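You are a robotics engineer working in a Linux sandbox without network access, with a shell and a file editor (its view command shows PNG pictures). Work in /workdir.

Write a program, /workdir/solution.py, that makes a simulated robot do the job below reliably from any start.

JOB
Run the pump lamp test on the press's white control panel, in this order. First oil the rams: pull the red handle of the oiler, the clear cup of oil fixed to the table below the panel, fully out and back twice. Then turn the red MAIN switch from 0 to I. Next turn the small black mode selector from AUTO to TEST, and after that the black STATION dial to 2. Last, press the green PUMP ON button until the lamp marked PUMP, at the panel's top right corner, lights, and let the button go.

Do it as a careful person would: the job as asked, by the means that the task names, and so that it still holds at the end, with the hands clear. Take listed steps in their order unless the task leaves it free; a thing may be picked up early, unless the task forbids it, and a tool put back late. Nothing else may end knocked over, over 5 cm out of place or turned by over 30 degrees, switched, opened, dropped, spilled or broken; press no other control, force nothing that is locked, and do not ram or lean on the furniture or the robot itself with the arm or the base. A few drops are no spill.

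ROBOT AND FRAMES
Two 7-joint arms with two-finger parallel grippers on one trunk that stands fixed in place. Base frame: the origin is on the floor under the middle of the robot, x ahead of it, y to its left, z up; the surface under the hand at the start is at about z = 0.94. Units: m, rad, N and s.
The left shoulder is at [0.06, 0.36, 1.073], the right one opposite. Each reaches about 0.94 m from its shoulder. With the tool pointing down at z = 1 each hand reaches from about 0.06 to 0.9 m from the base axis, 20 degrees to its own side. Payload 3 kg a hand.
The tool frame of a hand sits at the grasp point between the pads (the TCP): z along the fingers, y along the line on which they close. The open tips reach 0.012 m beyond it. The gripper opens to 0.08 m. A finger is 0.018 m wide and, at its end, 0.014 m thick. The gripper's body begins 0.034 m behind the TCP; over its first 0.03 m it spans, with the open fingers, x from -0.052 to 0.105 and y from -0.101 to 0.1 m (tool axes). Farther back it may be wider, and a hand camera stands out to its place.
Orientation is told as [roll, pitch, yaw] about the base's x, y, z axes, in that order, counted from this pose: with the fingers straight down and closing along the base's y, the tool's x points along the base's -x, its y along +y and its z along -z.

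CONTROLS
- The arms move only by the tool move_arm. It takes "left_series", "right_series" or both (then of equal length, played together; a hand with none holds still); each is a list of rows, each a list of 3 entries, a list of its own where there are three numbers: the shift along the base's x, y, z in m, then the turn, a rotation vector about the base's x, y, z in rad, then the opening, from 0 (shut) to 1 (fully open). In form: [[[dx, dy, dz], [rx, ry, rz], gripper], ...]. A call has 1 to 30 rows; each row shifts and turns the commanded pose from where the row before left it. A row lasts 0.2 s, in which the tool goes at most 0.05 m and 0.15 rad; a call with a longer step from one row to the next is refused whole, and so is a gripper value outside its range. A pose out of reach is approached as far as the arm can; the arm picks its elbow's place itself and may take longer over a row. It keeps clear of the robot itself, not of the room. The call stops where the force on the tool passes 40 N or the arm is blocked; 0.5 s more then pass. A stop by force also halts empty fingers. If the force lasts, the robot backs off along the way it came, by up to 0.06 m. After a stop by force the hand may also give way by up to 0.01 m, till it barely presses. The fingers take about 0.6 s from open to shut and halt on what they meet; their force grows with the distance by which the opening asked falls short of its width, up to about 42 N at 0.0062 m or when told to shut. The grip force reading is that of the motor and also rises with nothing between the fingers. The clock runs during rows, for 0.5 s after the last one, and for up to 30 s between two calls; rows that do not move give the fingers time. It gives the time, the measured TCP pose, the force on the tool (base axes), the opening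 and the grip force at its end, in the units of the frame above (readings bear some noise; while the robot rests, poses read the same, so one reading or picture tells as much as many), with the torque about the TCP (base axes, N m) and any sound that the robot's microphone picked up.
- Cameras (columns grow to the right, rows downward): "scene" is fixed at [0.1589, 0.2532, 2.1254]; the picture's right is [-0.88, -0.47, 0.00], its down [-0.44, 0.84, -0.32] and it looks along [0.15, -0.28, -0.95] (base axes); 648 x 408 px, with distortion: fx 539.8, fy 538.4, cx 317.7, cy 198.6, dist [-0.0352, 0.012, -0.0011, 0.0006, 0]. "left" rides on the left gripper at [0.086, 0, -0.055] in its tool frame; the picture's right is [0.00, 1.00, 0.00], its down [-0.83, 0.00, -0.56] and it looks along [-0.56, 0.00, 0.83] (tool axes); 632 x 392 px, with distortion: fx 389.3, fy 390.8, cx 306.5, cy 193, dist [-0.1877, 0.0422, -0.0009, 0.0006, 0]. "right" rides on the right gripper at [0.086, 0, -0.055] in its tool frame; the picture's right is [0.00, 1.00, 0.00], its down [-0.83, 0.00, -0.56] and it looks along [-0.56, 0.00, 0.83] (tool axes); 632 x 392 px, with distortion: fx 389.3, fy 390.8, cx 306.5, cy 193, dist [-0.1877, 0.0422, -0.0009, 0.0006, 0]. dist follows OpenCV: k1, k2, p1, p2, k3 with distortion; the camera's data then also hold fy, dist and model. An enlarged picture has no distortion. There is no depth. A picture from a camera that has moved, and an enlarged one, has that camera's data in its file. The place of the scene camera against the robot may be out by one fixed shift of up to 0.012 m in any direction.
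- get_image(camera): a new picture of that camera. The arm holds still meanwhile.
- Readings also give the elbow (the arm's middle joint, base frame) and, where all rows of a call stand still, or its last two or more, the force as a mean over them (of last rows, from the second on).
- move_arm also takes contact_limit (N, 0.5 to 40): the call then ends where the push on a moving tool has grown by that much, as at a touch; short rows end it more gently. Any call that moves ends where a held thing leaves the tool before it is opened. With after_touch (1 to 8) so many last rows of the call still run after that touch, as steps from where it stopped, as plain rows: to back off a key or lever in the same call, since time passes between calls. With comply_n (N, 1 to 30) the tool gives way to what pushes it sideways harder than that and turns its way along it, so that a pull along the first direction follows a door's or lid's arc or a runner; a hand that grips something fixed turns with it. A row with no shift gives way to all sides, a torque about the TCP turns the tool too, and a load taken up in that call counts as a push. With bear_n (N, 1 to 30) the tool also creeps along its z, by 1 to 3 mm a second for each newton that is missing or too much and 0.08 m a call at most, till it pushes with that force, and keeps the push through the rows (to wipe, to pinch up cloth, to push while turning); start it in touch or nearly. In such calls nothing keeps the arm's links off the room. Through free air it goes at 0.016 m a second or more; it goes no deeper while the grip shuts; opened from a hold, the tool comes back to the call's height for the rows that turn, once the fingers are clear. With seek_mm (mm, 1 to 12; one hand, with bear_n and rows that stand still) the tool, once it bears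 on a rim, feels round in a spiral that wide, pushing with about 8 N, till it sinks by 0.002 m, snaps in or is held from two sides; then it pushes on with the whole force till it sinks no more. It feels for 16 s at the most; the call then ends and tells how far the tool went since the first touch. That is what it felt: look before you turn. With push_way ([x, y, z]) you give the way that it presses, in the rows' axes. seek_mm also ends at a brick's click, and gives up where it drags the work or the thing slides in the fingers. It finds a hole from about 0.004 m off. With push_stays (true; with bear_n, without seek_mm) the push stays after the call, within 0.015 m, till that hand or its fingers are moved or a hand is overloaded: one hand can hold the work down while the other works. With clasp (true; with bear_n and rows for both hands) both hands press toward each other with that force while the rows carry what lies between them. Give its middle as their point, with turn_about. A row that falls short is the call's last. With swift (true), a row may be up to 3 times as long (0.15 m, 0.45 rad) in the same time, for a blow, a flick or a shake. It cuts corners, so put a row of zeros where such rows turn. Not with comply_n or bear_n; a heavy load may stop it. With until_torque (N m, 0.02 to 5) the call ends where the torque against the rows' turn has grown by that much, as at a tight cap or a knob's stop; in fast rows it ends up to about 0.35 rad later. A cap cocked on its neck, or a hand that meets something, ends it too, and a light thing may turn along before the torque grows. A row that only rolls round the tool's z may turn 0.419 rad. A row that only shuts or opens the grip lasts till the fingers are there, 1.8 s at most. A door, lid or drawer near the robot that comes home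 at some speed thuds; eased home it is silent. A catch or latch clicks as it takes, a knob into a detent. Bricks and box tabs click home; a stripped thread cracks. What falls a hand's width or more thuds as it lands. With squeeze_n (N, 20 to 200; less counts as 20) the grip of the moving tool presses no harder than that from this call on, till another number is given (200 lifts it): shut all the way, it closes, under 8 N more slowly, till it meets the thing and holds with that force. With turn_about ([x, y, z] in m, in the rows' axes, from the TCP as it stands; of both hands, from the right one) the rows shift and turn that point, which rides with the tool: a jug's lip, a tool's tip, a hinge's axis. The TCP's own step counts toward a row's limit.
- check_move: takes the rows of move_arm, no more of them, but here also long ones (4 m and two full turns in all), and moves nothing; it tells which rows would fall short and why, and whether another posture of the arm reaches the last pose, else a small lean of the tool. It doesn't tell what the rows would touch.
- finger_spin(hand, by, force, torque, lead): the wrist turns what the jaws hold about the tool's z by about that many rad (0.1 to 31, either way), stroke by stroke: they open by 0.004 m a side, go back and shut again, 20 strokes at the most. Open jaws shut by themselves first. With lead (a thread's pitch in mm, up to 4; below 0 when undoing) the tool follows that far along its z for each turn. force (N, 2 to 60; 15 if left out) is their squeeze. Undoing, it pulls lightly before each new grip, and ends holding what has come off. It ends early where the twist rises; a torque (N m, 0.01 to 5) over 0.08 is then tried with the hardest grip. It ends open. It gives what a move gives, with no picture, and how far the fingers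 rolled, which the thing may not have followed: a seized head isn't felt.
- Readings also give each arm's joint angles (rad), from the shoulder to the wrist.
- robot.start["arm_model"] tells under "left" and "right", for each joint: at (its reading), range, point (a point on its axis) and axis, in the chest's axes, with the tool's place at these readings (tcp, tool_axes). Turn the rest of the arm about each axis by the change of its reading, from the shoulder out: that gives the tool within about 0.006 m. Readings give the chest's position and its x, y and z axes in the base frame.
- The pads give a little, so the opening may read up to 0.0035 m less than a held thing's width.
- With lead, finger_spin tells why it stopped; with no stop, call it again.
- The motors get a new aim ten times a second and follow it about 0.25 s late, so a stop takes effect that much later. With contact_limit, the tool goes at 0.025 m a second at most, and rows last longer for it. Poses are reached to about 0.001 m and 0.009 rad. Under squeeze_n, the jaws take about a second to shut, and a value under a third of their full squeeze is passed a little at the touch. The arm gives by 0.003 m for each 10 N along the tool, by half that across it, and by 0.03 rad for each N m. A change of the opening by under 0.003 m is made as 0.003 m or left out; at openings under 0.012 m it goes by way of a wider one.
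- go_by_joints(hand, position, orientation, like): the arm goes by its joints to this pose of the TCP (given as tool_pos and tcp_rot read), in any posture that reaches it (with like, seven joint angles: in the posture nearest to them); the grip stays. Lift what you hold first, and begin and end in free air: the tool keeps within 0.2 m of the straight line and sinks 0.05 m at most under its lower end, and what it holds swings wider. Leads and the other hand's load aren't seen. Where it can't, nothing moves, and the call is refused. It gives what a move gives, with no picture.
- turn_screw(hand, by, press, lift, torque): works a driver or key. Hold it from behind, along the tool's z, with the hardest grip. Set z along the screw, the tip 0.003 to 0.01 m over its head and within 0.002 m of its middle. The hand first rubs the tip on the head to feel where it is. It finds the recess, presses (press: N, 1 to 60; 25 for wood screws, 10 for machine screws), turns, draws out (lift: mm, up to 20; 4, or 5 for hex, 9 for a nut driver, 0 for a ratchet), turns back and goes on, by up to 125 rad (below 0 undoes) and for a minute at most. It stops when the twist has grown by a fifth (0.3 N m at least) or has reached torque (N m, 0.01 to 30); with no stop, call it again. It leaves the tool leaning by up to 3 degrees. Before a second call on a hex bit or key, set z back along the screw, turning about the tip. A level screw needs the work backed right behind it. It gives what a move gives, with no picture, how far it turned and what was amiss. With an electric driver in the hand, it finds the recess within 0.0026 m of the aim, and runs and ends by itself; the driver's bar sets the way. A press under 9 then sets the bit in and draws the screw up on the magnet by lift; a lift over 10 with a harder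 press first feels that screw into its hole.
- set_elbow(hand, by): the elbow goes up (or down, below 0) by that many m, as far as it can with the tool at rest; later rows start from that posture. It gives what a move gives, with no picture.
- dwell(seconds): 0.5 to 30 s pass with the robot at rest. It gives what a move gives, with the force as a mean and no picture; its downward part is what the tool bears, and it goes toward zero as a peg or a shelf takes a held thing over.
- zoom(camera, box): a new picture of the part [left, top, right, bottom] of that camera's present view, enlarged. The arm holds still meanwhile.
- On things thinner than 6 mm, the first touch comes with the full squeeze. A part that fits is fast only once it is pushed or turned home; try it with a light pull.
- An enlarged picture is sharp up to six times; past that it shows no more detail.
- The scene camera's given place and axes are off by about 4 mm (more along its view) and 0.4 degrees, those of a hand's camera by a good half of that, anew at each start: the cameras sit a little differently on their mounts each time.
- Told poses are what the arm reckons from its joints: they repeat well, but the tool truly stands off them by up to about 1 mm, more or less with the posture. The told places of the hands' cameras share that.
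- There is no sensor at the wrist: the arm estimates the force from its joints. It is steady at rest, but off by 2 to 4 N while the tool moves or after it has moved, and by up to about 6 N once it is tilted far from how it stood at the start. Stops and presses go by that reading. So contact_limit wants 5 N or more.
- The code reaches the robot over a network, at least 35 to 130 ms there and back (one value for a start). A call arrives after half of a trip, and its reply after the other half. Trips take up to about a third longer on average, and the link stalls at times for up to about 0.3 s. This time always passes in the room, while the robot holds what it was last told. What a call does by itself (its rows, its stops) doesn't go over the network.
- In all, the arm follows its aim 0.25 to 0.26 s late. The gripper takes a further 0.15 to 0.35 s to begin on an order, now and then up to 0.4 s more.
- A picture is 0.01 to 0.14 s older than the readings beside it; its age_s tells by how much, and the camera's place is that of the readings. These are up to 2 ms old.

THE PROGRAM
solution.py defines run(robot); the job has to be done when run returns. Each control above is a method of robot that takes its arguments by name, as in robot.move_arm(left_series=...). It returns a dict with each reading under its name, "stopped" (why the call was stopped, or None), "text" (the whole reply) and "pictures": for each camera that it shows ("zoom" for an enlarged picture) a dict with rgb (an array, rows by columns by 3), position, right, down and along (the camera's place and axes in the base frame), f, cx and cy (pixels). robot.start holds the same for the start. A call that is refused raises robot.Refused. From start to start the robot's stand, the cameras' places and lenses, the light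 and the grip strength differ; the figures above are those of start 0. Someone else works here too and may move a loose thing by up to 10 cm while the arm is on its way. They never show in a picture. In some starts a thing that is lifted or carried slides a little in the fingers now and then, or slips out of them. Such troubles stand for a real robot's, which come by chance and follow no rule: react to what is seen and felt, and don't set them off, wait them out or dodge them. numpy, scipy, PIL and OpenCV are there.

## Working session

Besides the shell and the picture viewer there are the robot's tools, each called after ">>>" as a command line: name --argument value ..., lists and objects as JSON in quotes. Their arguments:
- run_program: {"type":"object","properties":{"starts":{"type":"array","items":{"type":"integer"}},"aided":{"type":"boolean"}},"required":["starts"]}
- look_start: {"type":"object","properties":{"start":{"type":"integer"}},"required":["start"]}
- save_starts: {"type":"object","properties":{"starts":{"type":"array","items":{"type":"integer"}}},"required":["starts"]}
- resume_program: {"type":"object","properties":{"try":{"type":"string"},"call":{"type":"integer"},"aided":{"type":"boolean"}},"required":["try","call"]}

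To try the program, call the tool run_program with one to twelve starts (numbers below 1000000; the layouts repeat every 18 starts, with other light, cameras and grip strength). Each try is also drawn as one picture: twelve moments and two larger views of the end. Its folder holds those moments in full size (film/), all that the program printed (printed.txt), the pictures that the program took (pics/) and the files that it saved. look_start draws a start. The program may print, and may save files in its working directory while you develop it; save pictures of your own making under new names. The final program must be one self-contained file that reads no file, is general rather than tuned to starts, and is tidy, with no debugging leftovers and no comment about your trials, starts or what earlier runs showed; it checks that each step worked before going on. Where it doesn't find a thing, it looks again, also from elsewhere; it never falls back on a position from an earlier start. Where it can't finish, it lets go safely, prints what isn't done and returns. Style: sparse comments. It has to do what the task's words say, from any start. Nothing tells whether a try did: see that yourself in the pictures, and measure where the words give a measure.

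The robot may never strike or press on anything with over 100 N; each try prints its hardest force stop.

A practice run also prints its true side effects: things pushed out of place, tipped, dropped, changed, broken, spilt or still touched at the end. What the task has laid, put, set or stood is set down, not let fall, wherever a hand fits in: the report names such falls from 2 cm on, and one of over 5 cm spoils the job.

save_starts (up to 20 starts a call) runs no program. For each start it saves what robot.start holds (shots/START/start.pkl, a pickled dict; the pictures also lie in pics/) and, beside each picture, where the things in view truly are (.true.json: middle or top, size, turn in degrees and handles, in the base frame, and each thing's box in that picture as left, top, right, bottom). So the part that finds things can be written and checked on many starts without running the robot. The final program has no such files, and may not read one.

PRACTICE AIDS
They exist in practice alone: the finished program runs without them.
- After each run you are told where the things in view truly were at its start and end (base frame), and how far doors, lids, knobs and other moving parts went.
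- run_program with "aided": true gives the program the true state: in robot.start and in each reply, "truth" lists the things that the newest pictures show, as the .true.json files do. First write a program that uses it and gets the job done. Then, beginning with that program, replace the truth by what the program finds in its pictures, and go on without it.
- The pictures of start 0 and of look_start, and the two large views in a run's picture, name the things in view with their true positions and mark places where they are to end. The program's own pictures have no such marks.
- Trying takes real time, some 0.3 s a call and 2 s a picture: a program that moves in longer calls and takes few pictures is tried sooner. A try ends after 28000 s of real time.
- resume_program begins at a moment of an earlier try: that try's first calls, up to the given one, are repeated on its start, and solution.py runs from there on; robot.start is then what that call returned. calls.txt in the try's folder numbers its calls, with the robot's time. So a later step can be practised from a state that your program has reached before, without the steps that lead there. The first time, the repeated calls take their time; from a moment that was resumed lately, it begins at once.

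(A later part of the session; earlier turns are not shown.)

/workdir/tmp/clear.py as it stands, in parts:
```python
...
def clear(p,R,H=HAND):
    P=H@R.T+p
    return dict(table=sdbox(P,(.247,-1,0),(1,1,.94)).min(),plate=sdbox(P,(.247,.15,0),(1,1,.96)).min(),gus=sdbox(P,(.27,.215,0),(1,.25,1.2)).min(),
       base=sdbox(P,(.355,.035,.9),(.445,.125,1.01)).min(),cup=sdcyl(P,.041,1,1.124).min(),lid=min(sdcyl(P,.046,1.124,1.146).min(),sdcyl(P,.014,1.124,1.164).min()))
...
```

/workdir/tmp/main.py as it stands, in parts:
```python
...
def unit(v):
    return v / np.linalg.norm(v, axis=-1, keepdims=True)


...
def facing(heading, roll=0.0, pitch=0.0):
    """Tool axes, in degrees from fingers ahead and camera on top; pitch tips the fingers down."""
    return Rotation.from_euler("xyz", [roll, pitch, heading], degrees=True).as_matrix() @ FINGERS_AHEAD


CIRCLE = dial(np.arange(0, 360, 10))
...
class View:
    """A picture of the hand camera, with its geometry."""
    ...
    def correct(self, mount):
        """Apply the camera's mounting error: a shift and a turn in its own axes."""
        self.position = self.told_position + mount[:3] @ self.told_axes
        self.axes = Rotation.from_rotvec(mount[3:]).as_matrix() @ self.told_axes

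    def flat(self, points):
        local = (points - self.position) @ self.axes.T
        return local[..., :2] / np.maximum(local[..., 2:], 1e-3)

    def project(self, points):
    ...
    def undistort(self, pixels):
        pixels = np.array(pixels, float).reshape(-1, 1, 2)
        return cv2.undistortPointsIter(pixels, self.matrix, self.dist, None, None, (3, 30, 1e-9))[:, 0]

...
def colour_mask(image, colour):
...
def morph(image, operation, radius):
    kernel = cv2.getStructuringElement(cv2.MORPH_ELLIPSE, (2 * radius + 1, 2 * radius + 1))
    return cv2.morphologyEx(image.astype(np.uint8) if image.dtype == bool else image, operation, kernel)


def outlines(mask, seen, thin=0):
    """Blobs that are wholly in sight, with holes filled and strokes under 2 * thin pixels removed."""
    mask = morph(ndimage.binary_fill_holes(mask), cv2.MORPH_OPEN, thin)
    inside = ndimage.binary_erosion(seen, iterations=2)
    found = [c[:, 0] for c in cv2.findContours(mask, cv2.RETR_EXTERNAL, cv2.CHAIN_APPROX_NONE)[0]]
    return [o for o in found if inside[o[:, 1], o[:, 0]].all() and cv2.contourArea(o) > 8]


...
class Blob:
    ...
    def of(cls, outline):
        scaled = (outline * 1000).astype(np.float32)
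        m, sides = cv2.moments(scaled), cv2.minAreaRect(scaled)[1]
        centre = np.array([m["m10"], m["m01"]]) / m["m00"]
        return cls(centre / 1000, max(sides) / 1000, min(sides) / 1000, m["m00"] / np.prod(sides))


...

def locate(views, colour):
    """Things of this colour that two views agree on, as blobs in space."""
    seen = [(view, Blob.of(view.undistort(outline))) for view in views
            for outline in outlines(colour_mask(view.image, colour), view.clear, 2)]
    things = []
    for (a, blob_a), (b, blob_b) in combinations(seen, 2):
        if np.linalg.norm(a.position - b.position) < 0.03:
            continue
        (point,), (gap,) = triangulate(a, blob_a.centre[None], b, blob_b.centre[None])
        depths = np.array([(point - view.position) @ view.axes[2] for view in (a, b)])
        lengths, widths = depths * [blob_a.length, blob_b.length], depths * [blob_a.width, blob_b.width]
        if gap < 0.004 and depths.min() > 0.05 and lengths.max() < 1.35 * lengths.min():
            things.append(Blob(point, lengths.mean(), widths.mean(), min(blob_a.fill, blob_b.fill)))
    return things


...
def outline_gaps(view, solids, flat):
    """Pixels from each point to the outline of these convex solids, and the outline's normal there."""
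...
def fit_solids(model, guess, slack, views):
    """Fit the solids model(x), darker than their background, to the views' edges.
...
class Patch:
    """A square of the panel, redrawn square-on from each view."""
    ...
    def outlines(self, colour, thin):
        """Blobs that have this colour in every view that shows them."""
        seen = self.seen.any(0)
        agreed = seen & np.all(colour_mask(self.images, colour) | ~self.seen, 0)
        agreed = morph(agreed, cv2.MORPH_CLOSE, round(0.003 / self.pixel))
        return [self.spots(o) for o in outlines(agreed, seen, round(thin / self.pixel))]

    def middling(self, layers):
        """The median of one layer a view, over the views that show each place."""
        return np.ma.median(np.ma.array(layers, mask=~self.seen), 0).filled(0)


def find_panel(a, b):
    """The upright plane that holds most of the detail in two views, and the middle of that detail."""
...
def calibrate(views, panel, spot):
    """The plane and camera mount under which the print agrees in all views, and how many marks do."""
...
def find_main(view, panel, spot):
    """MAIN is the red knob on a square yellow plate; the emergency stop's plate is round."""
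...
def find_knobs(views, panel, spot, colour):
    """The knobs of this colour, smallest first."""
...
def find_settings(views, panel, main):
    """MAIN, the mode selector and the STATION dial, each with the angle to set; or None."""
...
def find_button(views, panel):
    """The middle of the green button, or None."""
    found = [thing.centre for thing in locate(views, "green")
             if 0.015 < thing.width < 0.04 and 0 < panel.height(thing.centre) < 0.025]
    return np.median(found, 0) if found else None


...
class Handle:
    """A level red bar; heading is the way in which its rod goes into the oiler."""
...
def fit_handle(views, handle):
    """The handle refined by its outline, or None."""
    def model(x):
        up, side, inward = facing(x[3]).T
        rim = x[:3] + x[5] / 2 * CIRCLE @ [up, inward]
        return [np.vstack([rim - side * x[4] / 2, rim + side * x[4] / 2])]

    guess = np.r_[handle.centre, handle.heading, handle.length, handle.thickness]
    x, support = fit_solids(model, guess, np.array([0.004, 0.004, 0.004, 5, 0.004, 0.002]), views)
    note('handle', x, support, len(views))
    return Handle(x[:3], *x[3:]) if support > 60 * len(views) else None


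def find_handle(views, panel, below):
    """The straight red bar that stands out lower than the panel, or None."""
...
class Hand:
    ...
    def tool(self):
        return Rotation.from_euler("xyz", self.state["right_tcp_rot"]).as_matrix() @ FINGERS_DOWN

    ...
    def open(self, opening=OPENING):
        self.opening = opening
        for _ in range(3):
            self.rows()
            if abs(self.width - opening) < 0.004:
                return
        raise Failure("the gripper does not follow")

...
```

```bash
cd /workdir; awk '/^view 8/,0' runs/015_start37/log.txt | cut -c1-420; echo; awk '/^view 8/,/^back/' runs/012_start28/log.txt | head -14 | cut -c1-250
```

```text
view 8
handle [0.317  0.031  0.9745 0.2192 0.0667 0.0182] 409 2
  . t 51.9 [0.2857 0.0114 0.9986] [-90.4  38.1  -0.4] F [2.5, -1.8, -2.8] T [-0.08, -0.04, 0.22] w 0.0362 g 0.1000 q [ 1.08 -0.26  0.18  2.68 -1.24  0.87 -2.53]  
  . t 54.1 [0.316  0.0115 0.9763] [-89.9  37.8   0.3] F [1.9, -2.4, -2.4] T [0.09, -0.1, 0.36] w 0.0362 g 0.0000 q [ 1.02 -0.18  0.15  2.65 -1.37  0.81 -2.45]  
  . t 55.4 [0.3182 0.0116 0.9787] [-89.8  37.8   0.2] F [7.5, -2.8, 5.6] T [0.07, 0.13, 0.27] w 0.0254 g 4.0000 q [ 1.02 -0.18  0.14  2.65 -1.37  0.81 -2.46]  
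  . t 56.8 [0.3181 0.0117 0.9794] [-89.6  37.6   0.7] F [10.5, -2.6, 8.0] T [0.03, 0.12, 0.33] w 0.0224 g 5.9000 q [ 1.02 -0.18  0.14  2.65 -1.38  0.8  -2.45]  
  . t 58.2 [0.3185 0.0116 0.98  ] [-89.3  37.9   0.7] F [11.0, -2.3, 10.6] T [0.03, 0.18, 0.22] w 0.0189 g 6.9000 q [ 1.02 -0.18  0.14  2.65 -1.37  0.8  -2.46]  
  . t 59.6 [0.3192 0.0118 0.9796] [-89.9  37.9   0.2] F [11.6, -1.3, 6.9] T [-0.1, 0.25, 0.12] w 0.0149 g 31.5000 q [ 1.02 -0.18  0.14  2.65 -1.37  0.81 -2.46]  
  . t 61.0 [0.3182 0.0111 0.9755] [-90.   38.1  -0. ] F [11.4, 2.3, -1.6] T [-0.18, 0.23, 0.28] w 0.0000 g 24.6000 q [ 1.02 -0.17  0.14  2.65 -1.37  0.8  -2.46] STOP stopped in row 3 (right hand): the held thing left the tool; the commanded pose is now the measured one ['stopped in row 3 (right hand): the held thing left the tool; the commanded pose is now the measured one']
pull 0.0063 -0.1862 0.0000
  . t 63.9 [0.3207 0.0109 0.9759] [-90.2  39.   -0. ] F [3.0, -1.0, -2.2] T [-0.12, 0.11, 0.22] w 0.0360 g 0.0000 q [ 1.01 -0.17  0.14  2.64 -1.36  0.79 -2.48]  
  . t 65.2 [0.2832 0.0111 1.0003] [-90.3  38.    0. ] F [3.8, -2.3, -2.1] T [0.15, 0.07, 0.37] w 0.0360 g 0.1000 q [ 1.07 -0.27  0.2   2.68 -1.23  0.87 -2.53]  
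  . t 66.2 [0.2534 0.0106 1.0442] [-89.6  38.1   0.4] F [3.8, -0.7, -0.4] T [0.1, 0.21, 0.04] w 0.0360 g 0.0000 q [ 1.13 -0.41  0.23  2.69 -1.07  0.94 -2.65]  
  . t 69.9 [0.2568 0.0301 1.0852] [ 0.2 38.2  0.2] F [3.4, -1.0, -2.5] T [0.06, -0.03, 0.22] w 0.0360 g 0.0000 q [ 1.   -0.43  0.35  2.6  -0.96  0.95 -1.22]  
  . t 70.9 [0.2568 0.0301 1.0852] [ 0.1 38.2  0.1] F [3.5, -0.9, -2.6] T [0.04, -0.03, 0.22] w 0.0360 g 0.0000 q [ 1.   -0.43  0.35  2.6  -0.96  0.95 -1.22]  
view 9
  . t 74.7 [0.2539 0.0105 1.0427] [-90.   38.    0.3] F [2.1, -3.0, -0.6] T [0.12, 0.15, 0.53] w 0.0360 g 0.1000 q [ 1.13 -0.4   0.23  2.69 -1.07  0.94 -2.66]  
  . t 75.8 [0.2536 0.0104 1.0426] [-90.1  38.    0.3] F [2.4, -2.5, -0.5] T [0.04, 0.11, 0.41] w 0.0360 g 0.1000 q [ 1.13 -0.4   0.23  2.69 -1.07  0.94 -2.66]  
view 10
handle [ 0.3171  0.0313  0.9751 -0.1962  0.0669  0.0183] 414 2
  . t 77.2 [0.2864 0.012  1.0001] [-90.1  38.   -0.2] F [2.6, -0.7, -1.9] T [-0.02, 0.1, 0.15] w 0.0360 g 0.0000 q [ 1.05 -0.27  0.21  2.68 -1.23  0.86 -2.53]  
  . t 79.5 [0.3153 0.0112 0.975 ] [-90.   38.   -0.1] F [1.1, -1.8, -0.9] T [0.05, 0.11, 0.23] w 0.0360 g 0.0000 q [ 0.99 -0.18  0.18  2.65 -1.36  0.81 -2.45]  
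  . t 80.9 [0.3177 0.0114 0.9785] [-90.   37.9  -0.5] F [7.4, -0.7, 8.1] T [-0.15, 0.25, 0.1] w 0.0258 g 5.7000 q [ 0.99 -0.18  0.18  2.64 -1.35  0.81 -2.46]  
  . t 82.3 [0.3185 0.0114 0.9793] [-90.   37.8  -0.5] F [8.7, 0.6, 8.3] T [-0.11, 0.18, 0.13] w 0.0226 g 6.0000 q [ 0.99 -0.18  0.18  2.64 -1.35  0.81 -2.46]  
  . t 83.7 [0.3185 0.0113 0.9799] [-89.9  37.6  -0.4] F [10.0, 0.4, 9.3] T [-0.21, 0.02, 0.06] w 0.0189 g 7.6000 q [ 0.99 -0.18  0.18  2.65 -1.35  0.82 -2.46]  
  . t 85.1 [0.3203 0.0107 0.976 ] [-90.   38.6  -0.3] F [5.8, -1.5, 0.1] T [-0.1, 0.4, 0.3] w 0.0000 g 25.6000 q [ 0.99 -0.17  0.17  2.64 -1.36  0.79 -2.47] STOP stopped in row 2 (right hand): the force on the tool passed its limit at 40 N (the readings are from after the stop); the commanded pose is now the measured one ['stops so far: 1, the hardest at 40 N', 'stopped in row 2 (right hand): the force on the tool pa
  . t 86.1 [0.3197 0.0105 0.9752] [-90.2  39.1  -0.3] F [4.2, -2.2, -1.8] T [0.11, 0.17, 0.27] w 0.0349 g 0.2000 q [ 0.98 -0.17  0.17  2.65 -1.35  0.79 -2.48] STOP stopped in row 1 (right hand): the force on the tool passed its limit at 40 N (the readings are from after the stop); the commanded pose is now the measured one ['stops so far: 2, the hardest at 40 N', 'stopped in row 1 (right hand): the force on the tool 
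  . t 87.3 [0.2889 0.0101 1.    ] [-89.9  39.   -0.1] F [2.1, -2.1, -2.0] T [0.14, 0.05, 0.36] w 0.0358 g 0.0000 q [ 1.03 -0.27  0.21  2.68 -1.22  0.84 -2.55]  ['stops so far: 2, the hardest at 40 N']
  . t 88.4 [0.254  0.0122 1.0445] [-90.   38.2  -0.1] F [2.6, -1.8, -0.7] T [0.13, 0.13, 0.15] w 0.0358 g 0.0000 q [ 1.11 -0.4   0.25  2.68 -1.05  0.94 -2.66]  ['stops so far: 2, the hardest at 40 N']
  . t 92.0 [0.257  0.0313 1.0851] [-0.3 38.  -0.9] F [3.3, -0.6, -2.2] T [-0.03, 0.1, 0.13] w 0.0358 g 0.0000 q [ 0.94 -0.43  0.41  2.59 -0.93  0.96 -1.23]  ['stops so far: 2, the hardest at 40 N']
  . t 93.0 [0.257  0.0313 1.085 ] [-0.6 38.  -1. ] F [3.3, -0.7, -2.1] T [-0.02, 0.11, 0.14] w 0.0358 g 0.1000 q [ 0.95 -0.43  0.41  2.59 -0.93  0.96 -1.23]  ['stops so far: 2, the hardest at 40 N']
view 11
  . t 96.8 [0.2545 0.0118 1.0449] [-90.   38.   -0.5] F [3.1, -1.8, -1.1] T [0.14, 0.28, 0.32] w 0.0358 g 0.1000 q [ 1.11 -0.4   0.25  2.68 -1.05  0.95 -2.66]  ['stops so far: 2, the hardest at 40 N']
  . t 97.9 [0.2544 0.0119 1.0449] [-89.9  38.1  -0.6] F [3.0, -2.0, -0.9] T [0.18, 0.3, 0.34] w 0.0358 g 0.0000 q [ 1.11 -0.4   0.25  2.68 -1.05  0.95 -2.66]  ['stops so far: 2, the hardest at 40 N']
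view 12
handle [ 0.3168  0.031   0.9751 -0.1818  0.0666  0.0182] 430 2
  . t 99.2 [0.2843 0.0109 0.9995] [-90.1  38.    0. ] F [1.6, 0.1, -1.5] T [-0.12, -0.03, 0.1] w 0.0358 g 0.1000 q [ 1.03 -0.27  0.22  2.68 -1.23  0.85 -2.53]  ['stops so far: 2, the hardest at 40 N']
  . t 101.4 [0.3168 0.0114 0.9757] [-90.1  38.1  -0.5] F [2.9, -0.5, -2.9] T [-0.11, 0.03, 0.23] w 0.0358 g 0.0000 q [ 0.98 -0.17  0.19  2.65 -1.35  0.81 -2.46]  ['stops so far: 2, the hardest at 40 N']
  . t 102.8 [0.319  0.0116 0.9783] [-90.   38.   -0.5] F [8.6, -0.7, 4.7] T [-0.16, 0.07, 0.07] w 0.0253 g 5.2000 q [ 0.98 -0.18  0.19  2.64 -1.35  0.81 -2.46]  ['stops so far: 2, the hardest at 40 N']
  . t 104.3 [0.3199 0.0114 0.9787] [-90.   37.8  -0.5] F [9.7, -0.8, 7.3] T [-0.08, 0.0, 0.16] w 0.0222 g 5.8000 q [ 0.97 -0.18  0.19  2.64 -1.35  0.81 -2.46]  ['stops so far: 2, the hardest at 40 N']
  . t 105.5 [0.3194 0.0114 0.9796] [-89.9  38.   -0.3] F [11.2, 0.0, 7.3] T [0.07, -0.02, -0.16] w 0.0182 g 6.4000 q [ 0.97 -0.18  0.19  2.64 -1.35  0.8  -2.47]  ['stops so far: 2, the hardest at 40 N']
  . t 107.6 [0.3203 0.0113 0.9761] [-90.   38.5  -0.3] F [4.6, -1.4, -0.7] T [0.03, 0.57, 0.09] w 0.0000 g 23.4000 q [ 0.97 -0.17  0.18  2.64 -1.36  0.79 -2.47] STOP stopped in row 2 (right hand): the held thing left the tool; the commanded pose is now the measured one ['stops so far: 2, the hardest at 40 N', 'stopped in row 2 (right hand): the held thing left the tool; the commanded pose is now the measured one']
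  . t 109.5 [0.3214 0.0114 0.9752] [-90.2  40.1  -0.4] F [5.7, -2.1, 1.6] T [0.22, -0.23, 0.21] w 0.0221 g 0.0000 q [ 0.97 -0.17  0.18  2.64 -1.33  0.77 -2.5 ] STOP stopped in row 1 (right hand): the force on the tool passed its limit at 40 N (the readings are from after the stop); the commanded pose is now the measured one ['stops so far: 3, the hardest at 40 N', 'stopped in row 1 (right hand): the force on the tool
  . t 111.8 [0.3237 0.0115 0.9763] [-90.4  40.3  -0.3] F [3.8, -1.5, -2.7] T [-0.14, 0.19, 0.19] w 0.0362 g 0.0000 q [ 0.96 -0.17  0.17  2.64 -1.33  0.77 -2.51]  ['stops so far: 3, the hardest at 40 N']
  . t 113.0 [0.291  0.0114 1.0009] [-90.4  40.3  -0.3] F [3.4, -1.6, -3.0] T [0.13, 0.04, 0.11] w 0.0362 g 0.1000 q [ 1.02 -0.27  0.21  2.67 -1.19  0.82 -2.58]  ['stops so far: 3, the hardest at 40 N']
  . t 114.0 [0.2535 0.0108 1.0445] [-89.6  37.6  -0.2] F [2.7, -1.8, -2.5] T [-0.07, 0.25, 0.37] w 0.0362 g 0.0000 q [ 1.09 -0.4   0.27  2.69 -1.06  0.94 -2.65]  ['stops so far: 3, the hardest at 40 N']
  . t 115.0 [0.2536 0.0108 1.0444] [-89.6  37.6  -0.2] F [2.2, -2.0, -2.6] T [-0.07, 0.22, 0.38] w 0.0362 g 0.0000 q [ 1.09 -0.4   0.27  2.69 -1.06  0.94 -2.65]  ['stops so far: 3, the hardest at 40 N']
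  . t 116.5 [0.2061 0.0106 1.0802] [-89.6  37.6  -0.2] F [2.1, -1.6, -2.7] T [-0.03, -0.17, 0.24] w 0.0362 g 0.1000 q [ 1.18 -0.5   0.33  2.66 -0.9   1.07 -2.72]  ['stops so far: 3, the hardest at 40 N']

view 8
handle [ 0.314   0.0303  0.9844 -0.0638  0.0641  0.0173] 647 2
  . t 54.2 [0.2822 0.0115 1.009 ] [-89.9  37.8   0.1] F [-0.2, 1.9, -0.6] T [0.13, -0.22, 0.07] w 0.0360 g 0.1000 q [ 0.81 -0.32  0.45  2.69 -1.15  0.8  -2.58]  
  . t 56.3 [0.3132 0.0103 0.9846] [-89.9  37.9   0.1] F [-1.5, 2.7, 0.4] T [-0.06, -0.44, -0.14] w 0.0360 g 0.1000 q [ 0.74 -0.22  0.43  2.66 -1.3   0.76 -2.5 ]  
  . t 57.7 [0.3132 0.0103 0.9846] [-89.9  37.9   0.2] F [-1.3, 2.7, 0.3] T [-0.06, -0.44, -0.13] w 0.0229 g 0.1000 q [ 0.74 -0.22  0.43  2.66 -1.3   0.76 -2.5 ]  
  . t 58.7 [0.3138 0.0105 0.9854] [-89.9  37.9   0.2] F [-0.8, 2.6, 1.1] T [-0.02, -0.35, 0.01] w 0.0192 g 1.1000 q [ 0.74 -0.22  0.43  2.66 -1.3   0.76 -2.5 ]  
  . t 60.1 [0.3142 0.0105 0.9858] [-89.9  37.9   0.2] F [1.9, 4.4, 2.7] T [0.05, -0.33, 0.07] w 0.0177 g 19.2000 q [ 0.74 -0.22  0.43  2.66 -1.3   0.76 -2.5 ]  
  . t 61.1 [0.3142 0.0105 0.9858] [-89.9  37.9   0.2] F [2.0, 4.4, 3.4] T [-0.11, -0.05, 0.07] w 0.0174 g 31.9000 q [ 0.74 -0.22  0.43  2.66 -1.3   0.76 -2.5 ]  
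  . t 62.5 [0.3081 0.0103 0.9856] [-89.9  37.9   0.1] F [9.5, 2.9, 3.9] T [-0.05, 0.03, -0.03] w 0.0174 g 32.1000 q [ 0.75 -0.23  0.44  2.67 -1.28  0.76 -2.5 ]  
pull 0.0064 7.5017 0.0174
  . t 63.5 [0.3054 0.0104 0.9855] [-89.9  37.8   0.1] F [10.3, 4.6, 3.1] T [-0.14, -0.05, 0.05] w 0.0174 g 32.3000 q [ 0.75 -0.24  0.44  2.67 -1.28  0.77 -2.5 ]  
pull 0.0092 8.2998 0.0174
  . t 64.4 [0.3033 0.0105 0.9854] [-89.9  37.9   0.1] F [12.4, 2.7, 3.0] T [0.15, -0.38, 0.01] w 0.0174 g 32.1000 q [ 0.76 -0.24  0.44  2.67 -1.27  0.77 -2.5 ]  
pull 0.0114 10.4019 0.0174
```

```bash
cd /workdir; grep "^handle\|^calib" runs/015_start37/log.txt; cat > tmp/dbg3.py <<'EOF'
import sys,pickle,numpy as np,cv2,glob,re,warnings
warnings.simplefilter('ignore')
src=open('/workdir/tmp/main.py').read()
def note(*a): print('   ',*a)
exec(src)
np.set_printoptions(precision=4,suppress=True,linewidth=200)
def load(d,n):
    p=pickle.load(open(f'{d}/v{n:02d}.pkl','rb')); v=View(p['pic'],p['p'],p['R'],p['w']); v.correct(p['mount']); return v
d='runs/015_start37'
v=[load(d,n) for n in (5,6,7,8)]
for t in locate(v[:2],'red'): print(t)
print()
for t in locate(v[2:],'red'): print(t)
T=[]
for w in v:
    im=w.rgb.copy(); c=w.project(np.array([0.315,0.03,0.985])).astype(int)
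    m=colour_mask(w.image,'red')
    im2=np.dstack([m*255]*3).astype(np.uint8); im2[w.clear==0]//=2; im2[w.clear==0]+=60
    e=cv2.GaussianBlur(w.image[...,1],(0,0),0.8)
    dx,dy=((cv2.Sobel(e,-1,*o)*1000).astype(np.int16) for o in ((1,0),(0,1)))
    im2[cv2.Canny(dx,dy,200,400,L2gradient=True)>0]=(0,200,0)
    T.append(np.vstack([im,im2]))
cv2.imwrite('tmp/o1.png',np.hstack(T[:2])[...,::-1]); cv2.imwrite('tmp/o2.png',np.hstack(T[2:])[...,::-1])
EOF
python3 tmp/dbg3.py
```

```text
calibration -0.2379 0.5488 [ 0.0019 -0.0001 -0.0066  0.008   0.0015 -0.0043] 1040
handle [ 0.3144  0.0314  0.9805 -0.1112  0.0639  0.0174] 331 2
handle [0.317  0.031  0.9745 0.2192 0.0667 0.0182] 409 2
handle [ 0.3171  0.0313  0.9751 -0.1962  0.0669  0.0183] 414 2
handle [ 0.3168  0.031   0.9751 -0.1818  0.0666  0.0182] 430 2
Blob(centre=array([0.3139, 0.0316, 0.9825]), length=np.float64(0.06712446681296722), width=np.float64(0.016736069025589752), fill=np.float64(0.8981251972877382))
```

View /workdir/tmp/o1.png

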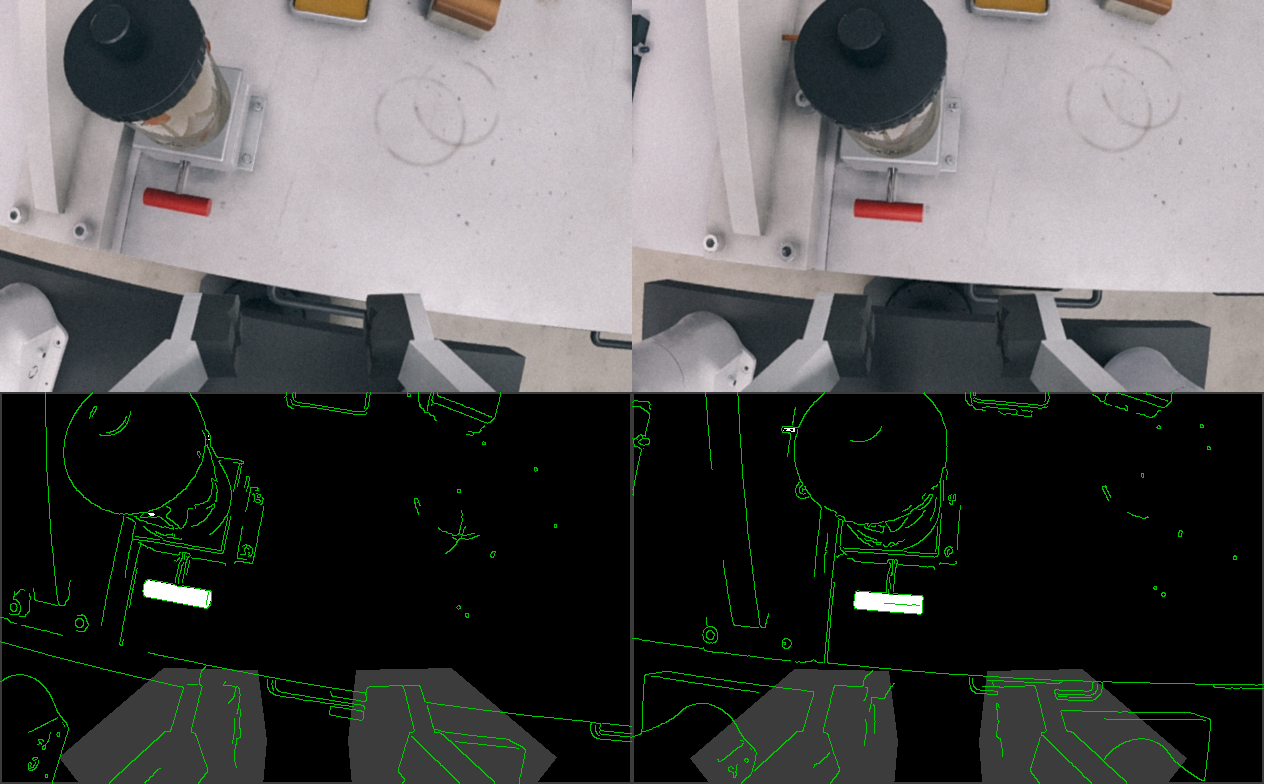

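View /workdir/tmp/o2.png

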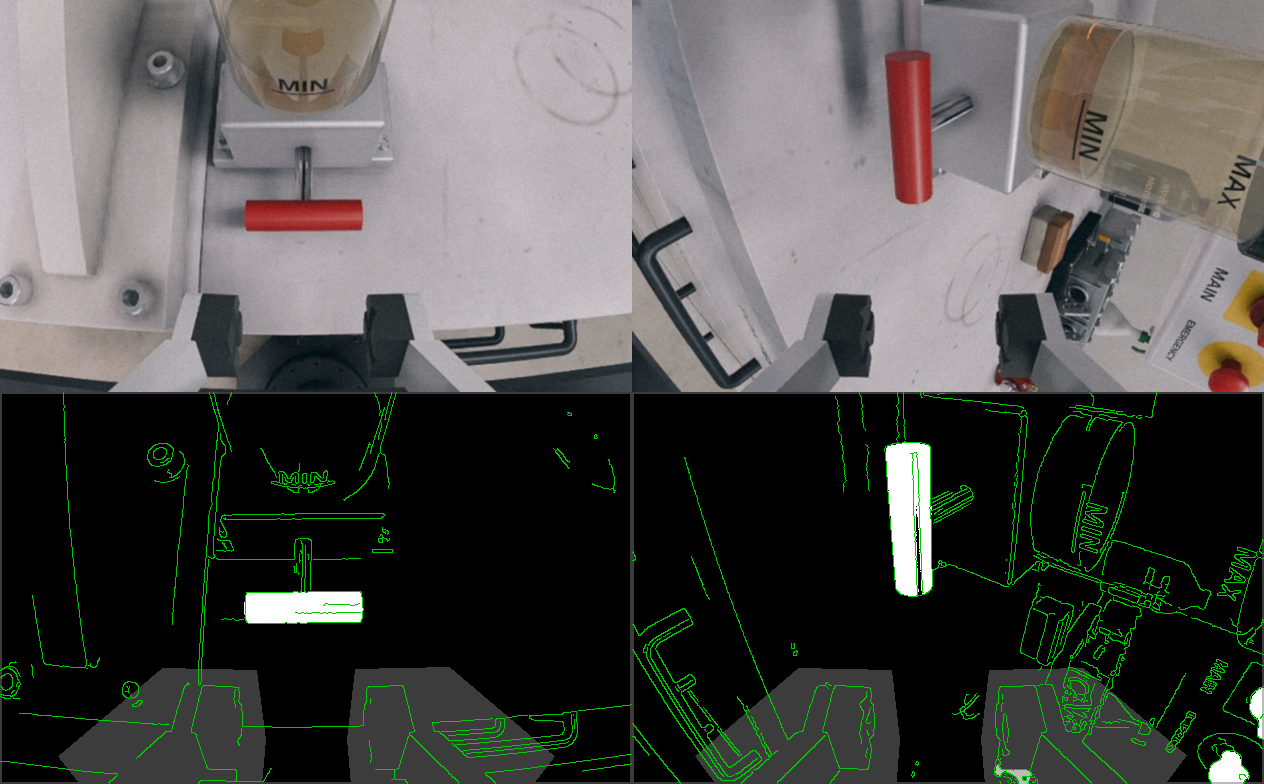

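```bash
cd /workdir; cp tmp/main.py tmp/main_v1.py; python3 - <<'EOF'
p='tmp/main.py'; s=open(p).read()
def rep(old,new):
    global s
    assert s.count(old)==1, old
    s=s.replace(old,new)
rep('''def locate(views, colour):
    """Things of this colour that two views agree on, as blobs in space."""
    seen = [(view, Blob.of(view.undistort(outline))) for view in views
            for outline in outlines(colour_mask(view.image, colour), view.clear, 2)]
''','''def silhouettes(view, colour):
    """The outlines of this colour in a view, bridged over highlights."""
    mask = morph(colour_mask(view.image, colour), cv2.MORPH_CLOSE, 5)
    return [view.undistort(outline) for outline in outlines(mask, view.clear, 2)]


def locate(views, colour):
    """Things of this colour that two views agree on, as blobs in space."""
    seen = [(view, Blob.of(rim)) for view in views for rim in silhouettes(view, colour)]
''')
rep('''    """The handle refined by its outline, or None."""
    def model(x):
        up, side, inward = facing(x[3]).T
        rim = x[:3] + x[5] / 2 * CIRCLE @ [up, inward]
        return [np.vstack([rim - side * x[4] / 2, rim + side * x[4] / 2])]

    guess = np.r_[handle.centre, handle.heading, handle.length, handle.thickness]
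    x, support = fit_solids(model, guess, np.array([0.004, 0.004, 0.004, 5, 0.004, 0.002]), views)
    note('handle', x, support, len(views))
    return Handle(x[:3], *x[3:]) if support > 60 * len(views) else None
''','''    """The handle refined by its red silhouettes, or None if they don't agree on it."""
    rims = []
    for view in views:
        middle = view.flat(handle.centre)
        rim = min(silhouettes(view, "red"), key=lambda rim: np.linalg.norm(rim.mean(0) - middle), default=None)
        if rim is not None and np.linalg.norm(rim.mean(0) - middle) < 0.2:
            rims.append((view, rim))
    if len(rims) < 2:
        return None
    guess = np.r_[handle.centre, handle.heading, handle.length, handle.thickness]
    slack = np.array([0.004, 0.004, 0.004, 5, 0.004, 0.002])

    def errors(step):
        x = guess + step * slack
        up, side, inward = facing(x[3]).T
        end = x[:3] + x[5] / 2 * CIRCLE @ [up, inward]
        bar = np.vstack([end - side * x[4] / 2, end + side * x[4] / 2])
        return np.concatenate([outline_gaps(view, [bar], rim)[0] for view, rim in rims] + [step])

    fit = least_squares(errors, np.zeros(6), loss="soft_l1")
    x = guess + fit.x * slack
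    note('handle', x, np.percentile(np.abs(fit.fun), 90), len(rims))
    return Handle(x[:3], *x[3:]) if np.percentile(np.abs(fit.fun), 90) < 3 else None
''')
open(p,'w').write(s)
EOF
cat runs/014_start31/pics/004_right.json | head -c 900; echo; ls runs/014_start31/pics/*.png | xargs -n1 basename | tr '\n' ' '
cat > tmp/dbg4.py <<'EOF'
import sys,pickle,numpy as np,cv2,glob,re,warnings,json
warnings.simplefilter('ignore')
src=open('/workdir/tmp/main.py').read()
N=[]
def note(*a): N.append(a)
exec(src)
np.set_printoptions(precision=1,suppress=True,linewidth=200)
M=np.array([[0,1,0],[-0.83,0,-0.56],[-0.56,0,0.83]]); M=unit(M)
def load(f,w=0.036):
    p=json.load(open(f[:-4]+'.json')); p['rgb']=cv2.imread(f)[...,::-1]
    A=np.array([p[k] for k in ('right','down','along')]); tool=A.T@M
    return View(p,np.array(p['position'])-tool@[0.086,0,-0.055],tool,w)
def prep(d):
    v=[load(f) for f in sorted(glob.glob(d+'/pics/*_right.png'))[1:]]
    fp=find_panel(*v[:2]); panel,_,n=calibrate(v[:2],*fp)
    main=np.mean([s for w in v[:2] if (s:=find_main(w,panel,fp[1])) is not None],0)
    panel,mount,n=calibrate(v[:5],panel,main+[-0.06,0.07])
    for w in v: w.correct(mount)
    return v,panel,main
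if __name__=='__main__':
  for d in sorted(glob.glob('runs/01[0124]_*'))+sys.argv[1:]:
    v,panel,main=prep(d)
    truth=np.array([0.315,0.08 if main[0]<0.14 else 0.03,0.985])
    N.clear(); b=find_button(v[2:5],panel)
    h=find_handle(v[5:7],panel,main[1]); h2=h and fit_handle(v[7:9],h); h3=find_handle(v[7:9],panel,main[1])
    h4=fit_handle(v[7:9],Handle(truth+[0.008,-0.008,-0.012],3,0.06,0.016))
    f=lambda h: h and '%s %.1f L%.1f T%.1f'%((h.centre-truth)*1000,h.heading,h.length*1000,h.thickness*1000)
    print(d[5:],f(h),'|',f(h2),'|',h3 and (h3.centre-h2.centre)*1000,h4 and (h4.centre-h2.centre)*1000,['%.1f'%n[2] for n in N[:2]],'btn',(b-[0.544,truth[1]-0.013,1.345])*1000)
EOF
python3 tmp/dbg4.py
```

```text
{"position": [0.2623, -0.1539, 1.4761], "right": [0.0031, 1.0, -0.001], "down": [0.5854, -0.001, 0.8107], "along": [0.8107, -0.003, -0.5854], "f": 389.3, "cx": 306.5, "cy": 193.0, "fy": 390.8, "dist": [-0.1877, 0.0422, -0.0009, 0.0006, 0], "model": "radial", "age_s": 0.04}
000_left.png 000_right.png 000_scene.png 004_right.png 008_right.png 016_right.png 020_right.png 024_right.png 028_right.png 031_right.png 035_right.png 039_right.png 094_right.png 110_right.png 115_right.png 130_right.png 135_right.png 150_right.png 153_right.png 164_right.png 010_start21 [-0.3  0.6 -1.5] 0.0 L62.4 T15.4 | [-0.5  0.1 -0.3] 0.1 L63.2 T16.7 | [ 0. -0. -0.] [ 0. -0. -0.] ['0.6', '0.6'] btn [-1.9 -0.1 -0.4]
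011_start22 [ 0.8  1.4 -0.8] 0.3 L63.0 T15.5 | [0.4 0.8 0.1] 0.3 L63.3 T16.7 | [ 0. -0. -0.] [ 0. -0. -0.] ['0.6', '0.7'] btn [-1.6  1.   1.5]
011_start23 [-0.8  0.4 -1.6] -0.0 L62.7 T15.7 | [-1.1  0.2  0.4] -0.0 L63.1 T16.7 | [ 0. -0. -0.] [ 0. -0. -0.] ['0.5', '0.6'] btn [-1.6 -0.4 -0.5]
011_start24 [-0.3  1.  -0.1] 0.0 L62.1 T15.5 | [-0.3  0.5  0.1] -0.1 L63.3 T16.7 | [ 0. -0. -0.] [ 0. -0. -0.] ['0.6', '0.5'] btn [-1.5 -0.6  0.3]
011_start25 [ 0.1  0.7 -2.1] 0.2 L62.8 T16.1 | [ 0.1 -0.1 -0.4] 0.0 L63.4 T16.8 | [ 0. -0. -0.] [ 0. -0. -0.] ['0.5', '0.5'] btn [-1.5 -0.1 -0.2]
011_start26 [0.1 0.6 1.5] 0.1 L62.5 T15.4 | [-0.   0.1 -0.4] -0.1 L63.8 T16.7 | [ 0. -0. -0.] [ 0. -0. -0.] ['0.5', '0.5'] btn [-1.5  0.2  0.5]
011_start27 [-1.   0.  -2.6] 0.1 L62.7 T15.4 | [-0.8 -0.4  0.1] 0.1 L63.0 T16.7 | [ 0. -0. -0.] [ 0. -0. -0.] ['0.6', '0.6'] btn [-1.8  0.1 -1.1]
012_start25 [ 0.3  0.6 -1.2] 0.1 L62.9 T16.1 | [-0.1 -0.  -0.4] -0.2 L63.4 T16.9 | [ 0. -0. -0.] [ 0. -0. -0.] ['0.6', '0.6'] btn [-1.8 -0.3  0.2]
012_start28 [-1.5  0.2  0.8] 0.3 L62.1 T15.4 | [-1.3  0.2  0. ] 0.0 L63.2 T16.7 | [ 0. -0. -0.] [ 0. -0. -0.] ['0.5', '0.6'] btn [-1.9  0.8 -1. ]
012_start29 [-0.3  0.5 -0. ] 0.2 L62.6 T15.4 | [-0.4  0.   0.2] 0.1 L63.1 T16.7 | [ 0. -0. -0.] [ 0. -0. -0.] ['0.6', '0.5'] btn [-2.1  0.2  0.1]
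012_start30 [ 0.   0.4 -0.3] 0.1 L62.7 T15.9 | [ 0.1 -0.1 -0.9] -0.1 L63.5 T16.9 | [ 0. -0. -0.] [ 0. -0. -0.] ['0.7', '0.7'] btn [-2.1 -0.5  0.2]
014_start31 [-0.6  0.3  0.4] 0.1 L62.2 T15.3 | [-0.4 -0.1  0.1] -0.2 L62.7 T16.5 | [ 0. -0. -0.] [ 0. -0. -0.] ['0.6', '0.7'] btn [-1.6 -0.7  0. ]
014_start32 [ 0.5  0.1 -0.3] -0.0 L62.5 T15.5 | [ 0.2 -0.   0.2] -0.1 L63.3 T16.8 | [ 0. -0. -0.] [ 0. -0. -0.] ['0.5', '0.7'] btn [-0.7 -0.5  0.3]
014_start33 [0.  2.4 0.4] 0.7 L62.8 T15.8 | [-0.4  1.6 -1.2] 0.5 L63.3 T17.0 | [ 0. -0. -0.] [ 0. -0. -0.] ['0.7', '0.8'] btn [-2.1  3.1  0.4]
014_start34 [0.4 0.1 0.3] 0.2 L62.0 T15.1 | [ 0.4  0.2 -0.5] 0.0 L63.4 T16.7 | [ 0. -0. -0.] [ 0. -0. -0.] ['0.7', '0.6'] btn [-1.8 -0.5  0. ]
014_start35 [-0.2 -0.1 -1.6] -0.0 L62.6 T15.9 | [-0.1 -0.4 -0.3] -0.1 L63.2 T16.9 | [ 0. -0. -0.] [ 0. -0. -0.] ['0.5', '0.5'] btn [-0.7 -0.8 -0.5]
014_start36 None | None | None None [] btn [-1.9  1.5 -1.5]
014_start37 [-0.8  1.7 -3.5] -0.1 L63.4 T15.7 | [-1.4  1.5  2.7] -0.2 L62.8 T16.5 | [ 0. -0. -0.] [ 0. -0. -0.] ['0.7', '0.7'] btn [-2.8 -1.3  2.9]
014_start38 [-0.2 -0.7 -0.4] -0.1 L62.4 T15.7 | [-0.3 -0.6  0.3] -0.1 L63.3 T16.7 | [ 0. -0. -0.] [ 0. -0. -0.] ['0.6', '0.7'] btn [-2.1 -1.3 -0.3]
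014_start39 [-1.   0.9 -3.3] 0.1 L63.2 T16.0 | [-0.9 -0.2  0.6] 0.1 L62.6 T16.7 | [ 0. -0. -0.] [ 0. -0. -0.] ['0.7', '0.7'] btn [-2.4 -0.7 -0.6]
014_start40 [-0.8 -0.2  2.6] 0.2 L61.8 T15.1 | [-0.4 -0.2 -0. ] 0.2 L63.3 T16.6 | [ 0. -0. -0.] [ 0. -0. -0.] ['0.7', '0.7'] btn [-2.4  0.3  0.1]
014_start41 [-0.4  0.   1. ] 0.2 L62.4 T15.5 | [-0.6 -0.   0.3] -0.0 L63.3 T16.7 | [ 0. -0. -0.] [ 0. -0. -0.] ['0.6', '0.6'] btn [-2.3 -0.3  0.2]
014_start42 [-1.2  0.2  0.6] 0.4 L62.7 T15.8 | [-1.5  0.5 -0.6] 0.4 L63.9 T16.8 | [ 0. -0. -0.] [ 0. -0. -0.] ['0.6', '0.5'] btn [-3.1  2.1 -0.4]
```

```bash
cd /workdir; for d in runs/014_*; do python3 -c "
import json,sys
p=json.load(open('$d/pics/004_right.json')); print('$d',p['f'],p['fy'],p['cx'],p['cy'],p['dist'])"; done; ls runs/014_start36/pics/*right.png | xargs -n1 basename | tr '\n' ' '
cat > tmp/dbg5.py <<'EOF'
import sys; sys.argv=sys.argv[:1]
exec(open('/workdir/tmp/dbg4.py').read().split("if __name__")[0])
np.set_printoptions(precision=4)
for d in ['runs/014_start36','runs/014_start37','runs/014_start33','runs/014_start42','runs/014_start31']:
    v,panel,main=prep(d); N.clear()
    p,m,n=calibrate(v[:5],panel,main+[-0.06,0.07])
    print(d,p.heading,p.distance,m,n)
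    s=find_settings(v[2:5],panel,main)
    if not s:
        for x in N: print('   ',*x)
    else: print('  ',[ (k.spot, round(k.height,4)) for k,_ in s.values()])
EOF
python3 tmp/dbg5.py
```

```text
runs/014_start31 389.3 390.8 306.5 193.0 [-0.1877, 0.0422, -0.0009, 0.0006, 0]
runs/014_start32 389.3 390.8 306.5 193.0 [-0.1877, 0.0422, -0.0009, 0.0006, 0]
runs/014_start33 389.3 390.8 306.5 193.0 [-0.1877, 0.0422, -0.0009, 0.0006, 0]
runs/014_start34 389.3 390.8 306.5 193.0 [-0.1877, 0.0422, -0.0009, 0.0006, 0]
runs/014_start35 389.3 390.8 306.5 193.0 [-0.1877, 0.0422, -0.0009, 0.0006, 0]
runs/014_start36 389.3 390.8 306.5 193.0 [-0.1877, 0.0422, -0.0009, 0.0006, 0]
runs/014_start37 389.3 390.8 306.5 193.0 [-0.1877, 0.0422, -0.0009, 0.0006, 0]
runs/014_start38 389.3 390.8 306.5 193.0 [-0.1877, 0.0422, -0.0009, 0.0006, 0]
runs/014_start39 389.3 390.8 306.5 193.0 [-0.1877, 0.0422, -0.0009, 0.0006, 0]
runs/014_start40 389.3 390.8 306.5 193.0 [-0.1877, 0.0422, -0.0009, 0.0006, 0]
runs/014_start41 389.3 390.8 306.5 193.0 [-0.1877, 0.0422, -0.0009, 0.0006, 0]
runs/014_start42 389.3 390.8 306.5 193.0 [-0.1877, 0.0422, -0.0009, 0.0006, 0]
000_right.png 004_right.png 008_right.png 016_right.png 020_right.png 024_right.png 028_right.png 032_right.png 036_right.png 040_right.png 043_right.png 047_right.png 051_right.png 104_right.png 119_right.png 124_right.png 139_right.png 144_right.png 159_right.png 162_right.png 172_right.png runs/014_start36 -0.024746162605966886 0.5485378480333294 [-0.0003  0.0002 -0.002   0.0042 -0.0029 -0.0012] 1123
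    line 0.6930918 265 23.612375849832645 -0.09789209320853995 -0.6848156589586378
    knob [ 0.024   1.2141 59.9146  0.0192  0.0303  0.019   0.0051] 652 3
    line 0.567443 139 7.29356099823003 -0.20187260784039548 0.8110714823249873
    knob [ -0.0679   1.2632 -40.9317   0.0135   0.0303   0.0132   0.005 ] 507 3
    line 0.71290493 282 20.058574909841443 -0.2552701692330815 0.6681494408385573
    knob [  0.1153   1.2147 -90.6858   0.0211   0.031    0.0209   0.0049] 650 3
    labels ('0', 'I') [0.49   0.9522] [-88.7822  -0.4784]
    labels ('AUTO', 'TEST') [0.7766 0.9203] [-54.8441  54.1396]
    labels ('1', '2', '3', '4') [0.7802 0.9455 0.8385 0.8496] [-61.2995 -20.4451  20.1437  59.9818]
runs/014_start37 -0.09730775679089926 0.5487720067329673 [ 0.0018 -0.0001 -0.0073  0.0079  0.0013 -0.0057] 1072
   [(array([0.1638, 1.2185]), np.float64(0.0312)), (array([-0.018 ,  1.2678]), np.float64(0.0302)), (array([0.073 , 1.2184]), np.float64(0.0302))]
runs/014_start33 0.4683418519710482 0.5495827510674618 [-0.0005  0.0024  0.0019 -0.0003 -0.0016  0.0037] 1290
   [(array([0.1678, 1.2153]), np.float64(0.0309)), (array([-0.0157,  1.2645]), np.float64(0.0308)), (array([0.0762, 1.2151]), np.float64(0.0303))]
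runs/014_start42 0.2230607927299293 0.5483630149071652 [-0.0012 -0.0002 -0.002  -0.     -0.0039  0.0031] 1306
   [(array([0.1169, 1.2155]), np.float64(0.0309)), (array([-0.0666,  1.264 ]), np.float64(0.0306)), (array([0.0253, 1.2149]), np.float64(0.0303))]
runs/014_start31 -0.0458243305909758 0.549642539580495 [ 0.002  -0.0002 -0.0004 -0.0015  0.0039 -0.0022] 1262
   [(array([0.1654, 1.2154]), np.float64(0.0307)), (array([-0.0169,  1.2647]), np.float64(0.0302)), (array([0.0744, 1.2153]), np.float64(0.0302))]
```

```bash
cd /workdir; cat > tmp/dbg6.py <<'EOF'
import sys; sys.argv=sys.argv[:1]
exec(open('/workdir/tmp/dbg4.py').read().split("if __name__")[0])
T=[]
for d in ['runs/014_start36','runs/014_start37','runs/014_start33']:
    v,panel,main=prep(d); N.clear()
    k=find_knobs(v[2:5],panel,main,'red')[0]
    patch = Patch(v[2:5], panel, k.spot, 0.06, 0.0004)
    ink = patch.middling([morph(image[..., 0], cv2.MORPH_BLACKHAT, 8) for image in patch.images])
    strokes = (ink > 0.22) & (np.linalg.norm(patch.grid - k.spot, axis=-1) > k.radius + 0.002)
    row=[(np.clip(im,0,1.2)*200*np.where(s,1,0.5)[...,None]).astype(np.uint8) for im,s in zip(patch.images,patch.seen)]
    g=(np.clip(ink,0,1)*255).astype(np.uint8)
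    row.append(np.dstack([g,np.maximum(g,strokes*200).astype(np.uint8),g])); T.append(np.hstack(row))
cv2.imwrite('tmp/o1.png',np.vstack(T)[...,::-1])
for d in sorted(glob.glob('runs/01[0124]_*')):
    v,panel,main=prep(d); N.clear(); find_settings(v[2:5],panel,main)
    print(d,[np.round(n[2],2).tolist() for n in N if n[0]=='labels'], 'line',[round(float(n[1]),2) for n in N if n[0]=='line'],[n[2] for n in N if n[0]=='knob'])
EOF
python3 tmp/dbg6.py | sed 's/np.int64//g'
```

```text
runs/010_start21 [[0.76, 0.96], [0.84, 0.95], [0.79, 0.95, 0.82, 0.86]] line [0.8, 0.75, 0.76] [(661), (506), (651)]
runs/011_start22 [[0.8, 0.97], [0.84, 0.96], [0.77, 0.95, 0.83, 0.86]] line [0.81, 0.64, 0.76, 0.72] [(645), (67), (511), (658)]
runs/011_start23 [[0.88, 0.97], [0.96, 0.97], [0.78, 0.96, 0.82, 0.9]] line [0.87, 0.82, 0.89, 0.82] [(667), (68), (509), (673)]
runs/011_start24 [[0.84, 0.97], [0.96, 0.97], [0.79, 0.96, 0.82, 0.88]] line [0.86, 0.89, 0.81] [(632), (529), (646)]
runs/011_start25 [[0.88, 0.97], [0.95, 0.97], [0.76, 0.96, 0.83, 0.89]] line [0.89, 0.62, 0.93, 0.78, 0.82] [(651), (73), (518), (57), (646)]
runs/011_start26 [[0.84, 0.97], [0.92, 0.97], [0.77, 0.95, 0.83, 0.88]] line [0.82, 0.79, 0.79] [(635), (517), (670)]
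runs/011_start27 [[0.8, 0.97], [0.91, 0.96], [0.79, 0.95, 0.83, 0.87]] line [0.84, 0.79, 0.77] [(635), (509), (579)]
runs/012_start25 [[0.86, 0.97], [0.96, 0.97], [0.78, 0.96, 0.82, 0.89]] line [0.88, 0.57, 0.93, 0.81, 0.78] [(658), (76), (518), (59), (658)]
runs/012_start28 [[0.79, 0.97], [0.91, 0.95], [0.77, 0.95, 0.82, 0.87]] line [0.8, 0.69, 0.77] [(642), (513), (670)]
runs/012_start29 [[0.81, 0.97], [0.92, 0.96], [0.79, 0.96, 0.83, 0.88]] line [0.86, 0.8, 0.79] [(658), (506), (702)]
runs/012_start30 [[0.81, 0.97], [0.97, 0.97], [0.78, 0.96, 0.83, 0.89]] line [0.95, 0.88, 0.99, 0.87] [(657), (67), (514), (663)]
runs/014_start31 [[0.8, 0.97], [0.93, 0.96], [0.77, 0.95, 0.82, 0.87]] line [0.81, 0.77, 0.81] [(640), (502), (652)]
runs/014_start32 [[0.82, 0.96], [0.96, 0.96], [0.79, 0.96, 0.83, 0.88]] line [0.73, 0.8, 0.82] [(624), (508), (602)]
runs/014_start33 [[0.9, 0.96], [0.97, 0.97], [0.75, 0.96, 0.82, 0.9]] line [0.94, 0.88, 0.93, 0.82] [(659), (60), (516), (672)]
runs/014_start34 [[0.8, 0.96], [0.81, 0.95], [0.79, 0.95, 0.83, 0.86]] line [0.76, 0.64, 0.74] [(656), (496), (655)]
runs/014_start35 [[0.88, 0.97], [0.98, 0.97], [0.77, 0.96, 0.83, 0.89]] line [0.89, 0.76, 0.93, 0.87] [(628), (57), (516), (650)]
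runs/014_start36 [[0.48, 0.95], [0.78, 0.92], [0.78, 0.95, 0.84, 0.85]] line [0.69, 0.56, 0.71] [(653), (508), (649)]
runs/014_start37 [[0.8, 0.96], [0.87, 0.96], [0.78, 0.96, 0.84, 0.88]] line [0.81, 0.73, 0.77] [(636), (504), (655)]
runs/014_start38 [[0.89, 0.98], [0.98, 0.97], [0.77, 0.96, 0.83, 0.9]] line [0.92, 0.91, 0.84] [(657), (533), (665)]
runs/014_start39 [[0.93, 0.97], [0.97, 0.97], [0.76, 0.97, 0.81, 0.9]] line [0.91, 0.74, 0.98, 0.89, 0.83] [(658), (64), (520), (72), (678)]
runs/014_start40 [[0.79, 0.97], [0.93, 0.96], [0.78, 0.95, 0.83, 0.88]] line [0.82, 0.8, 0.65] [(643), (511), (641)]
runs/014_start41 [[0.88, 0.96], [0.98, 0.96], [0.77, 0.95, 0.81, 0.88]] line [0.86, 0.89, 0.82] [(645), (518), (655)]
runs/014_start42 [[0.84, 0.97], [0.95, 0.97], [0.76, 0.96, 0.82, 0.9]] line [0.93, 0.85, 0.94, 0.88] [(642), (51), (526), (674)]
```

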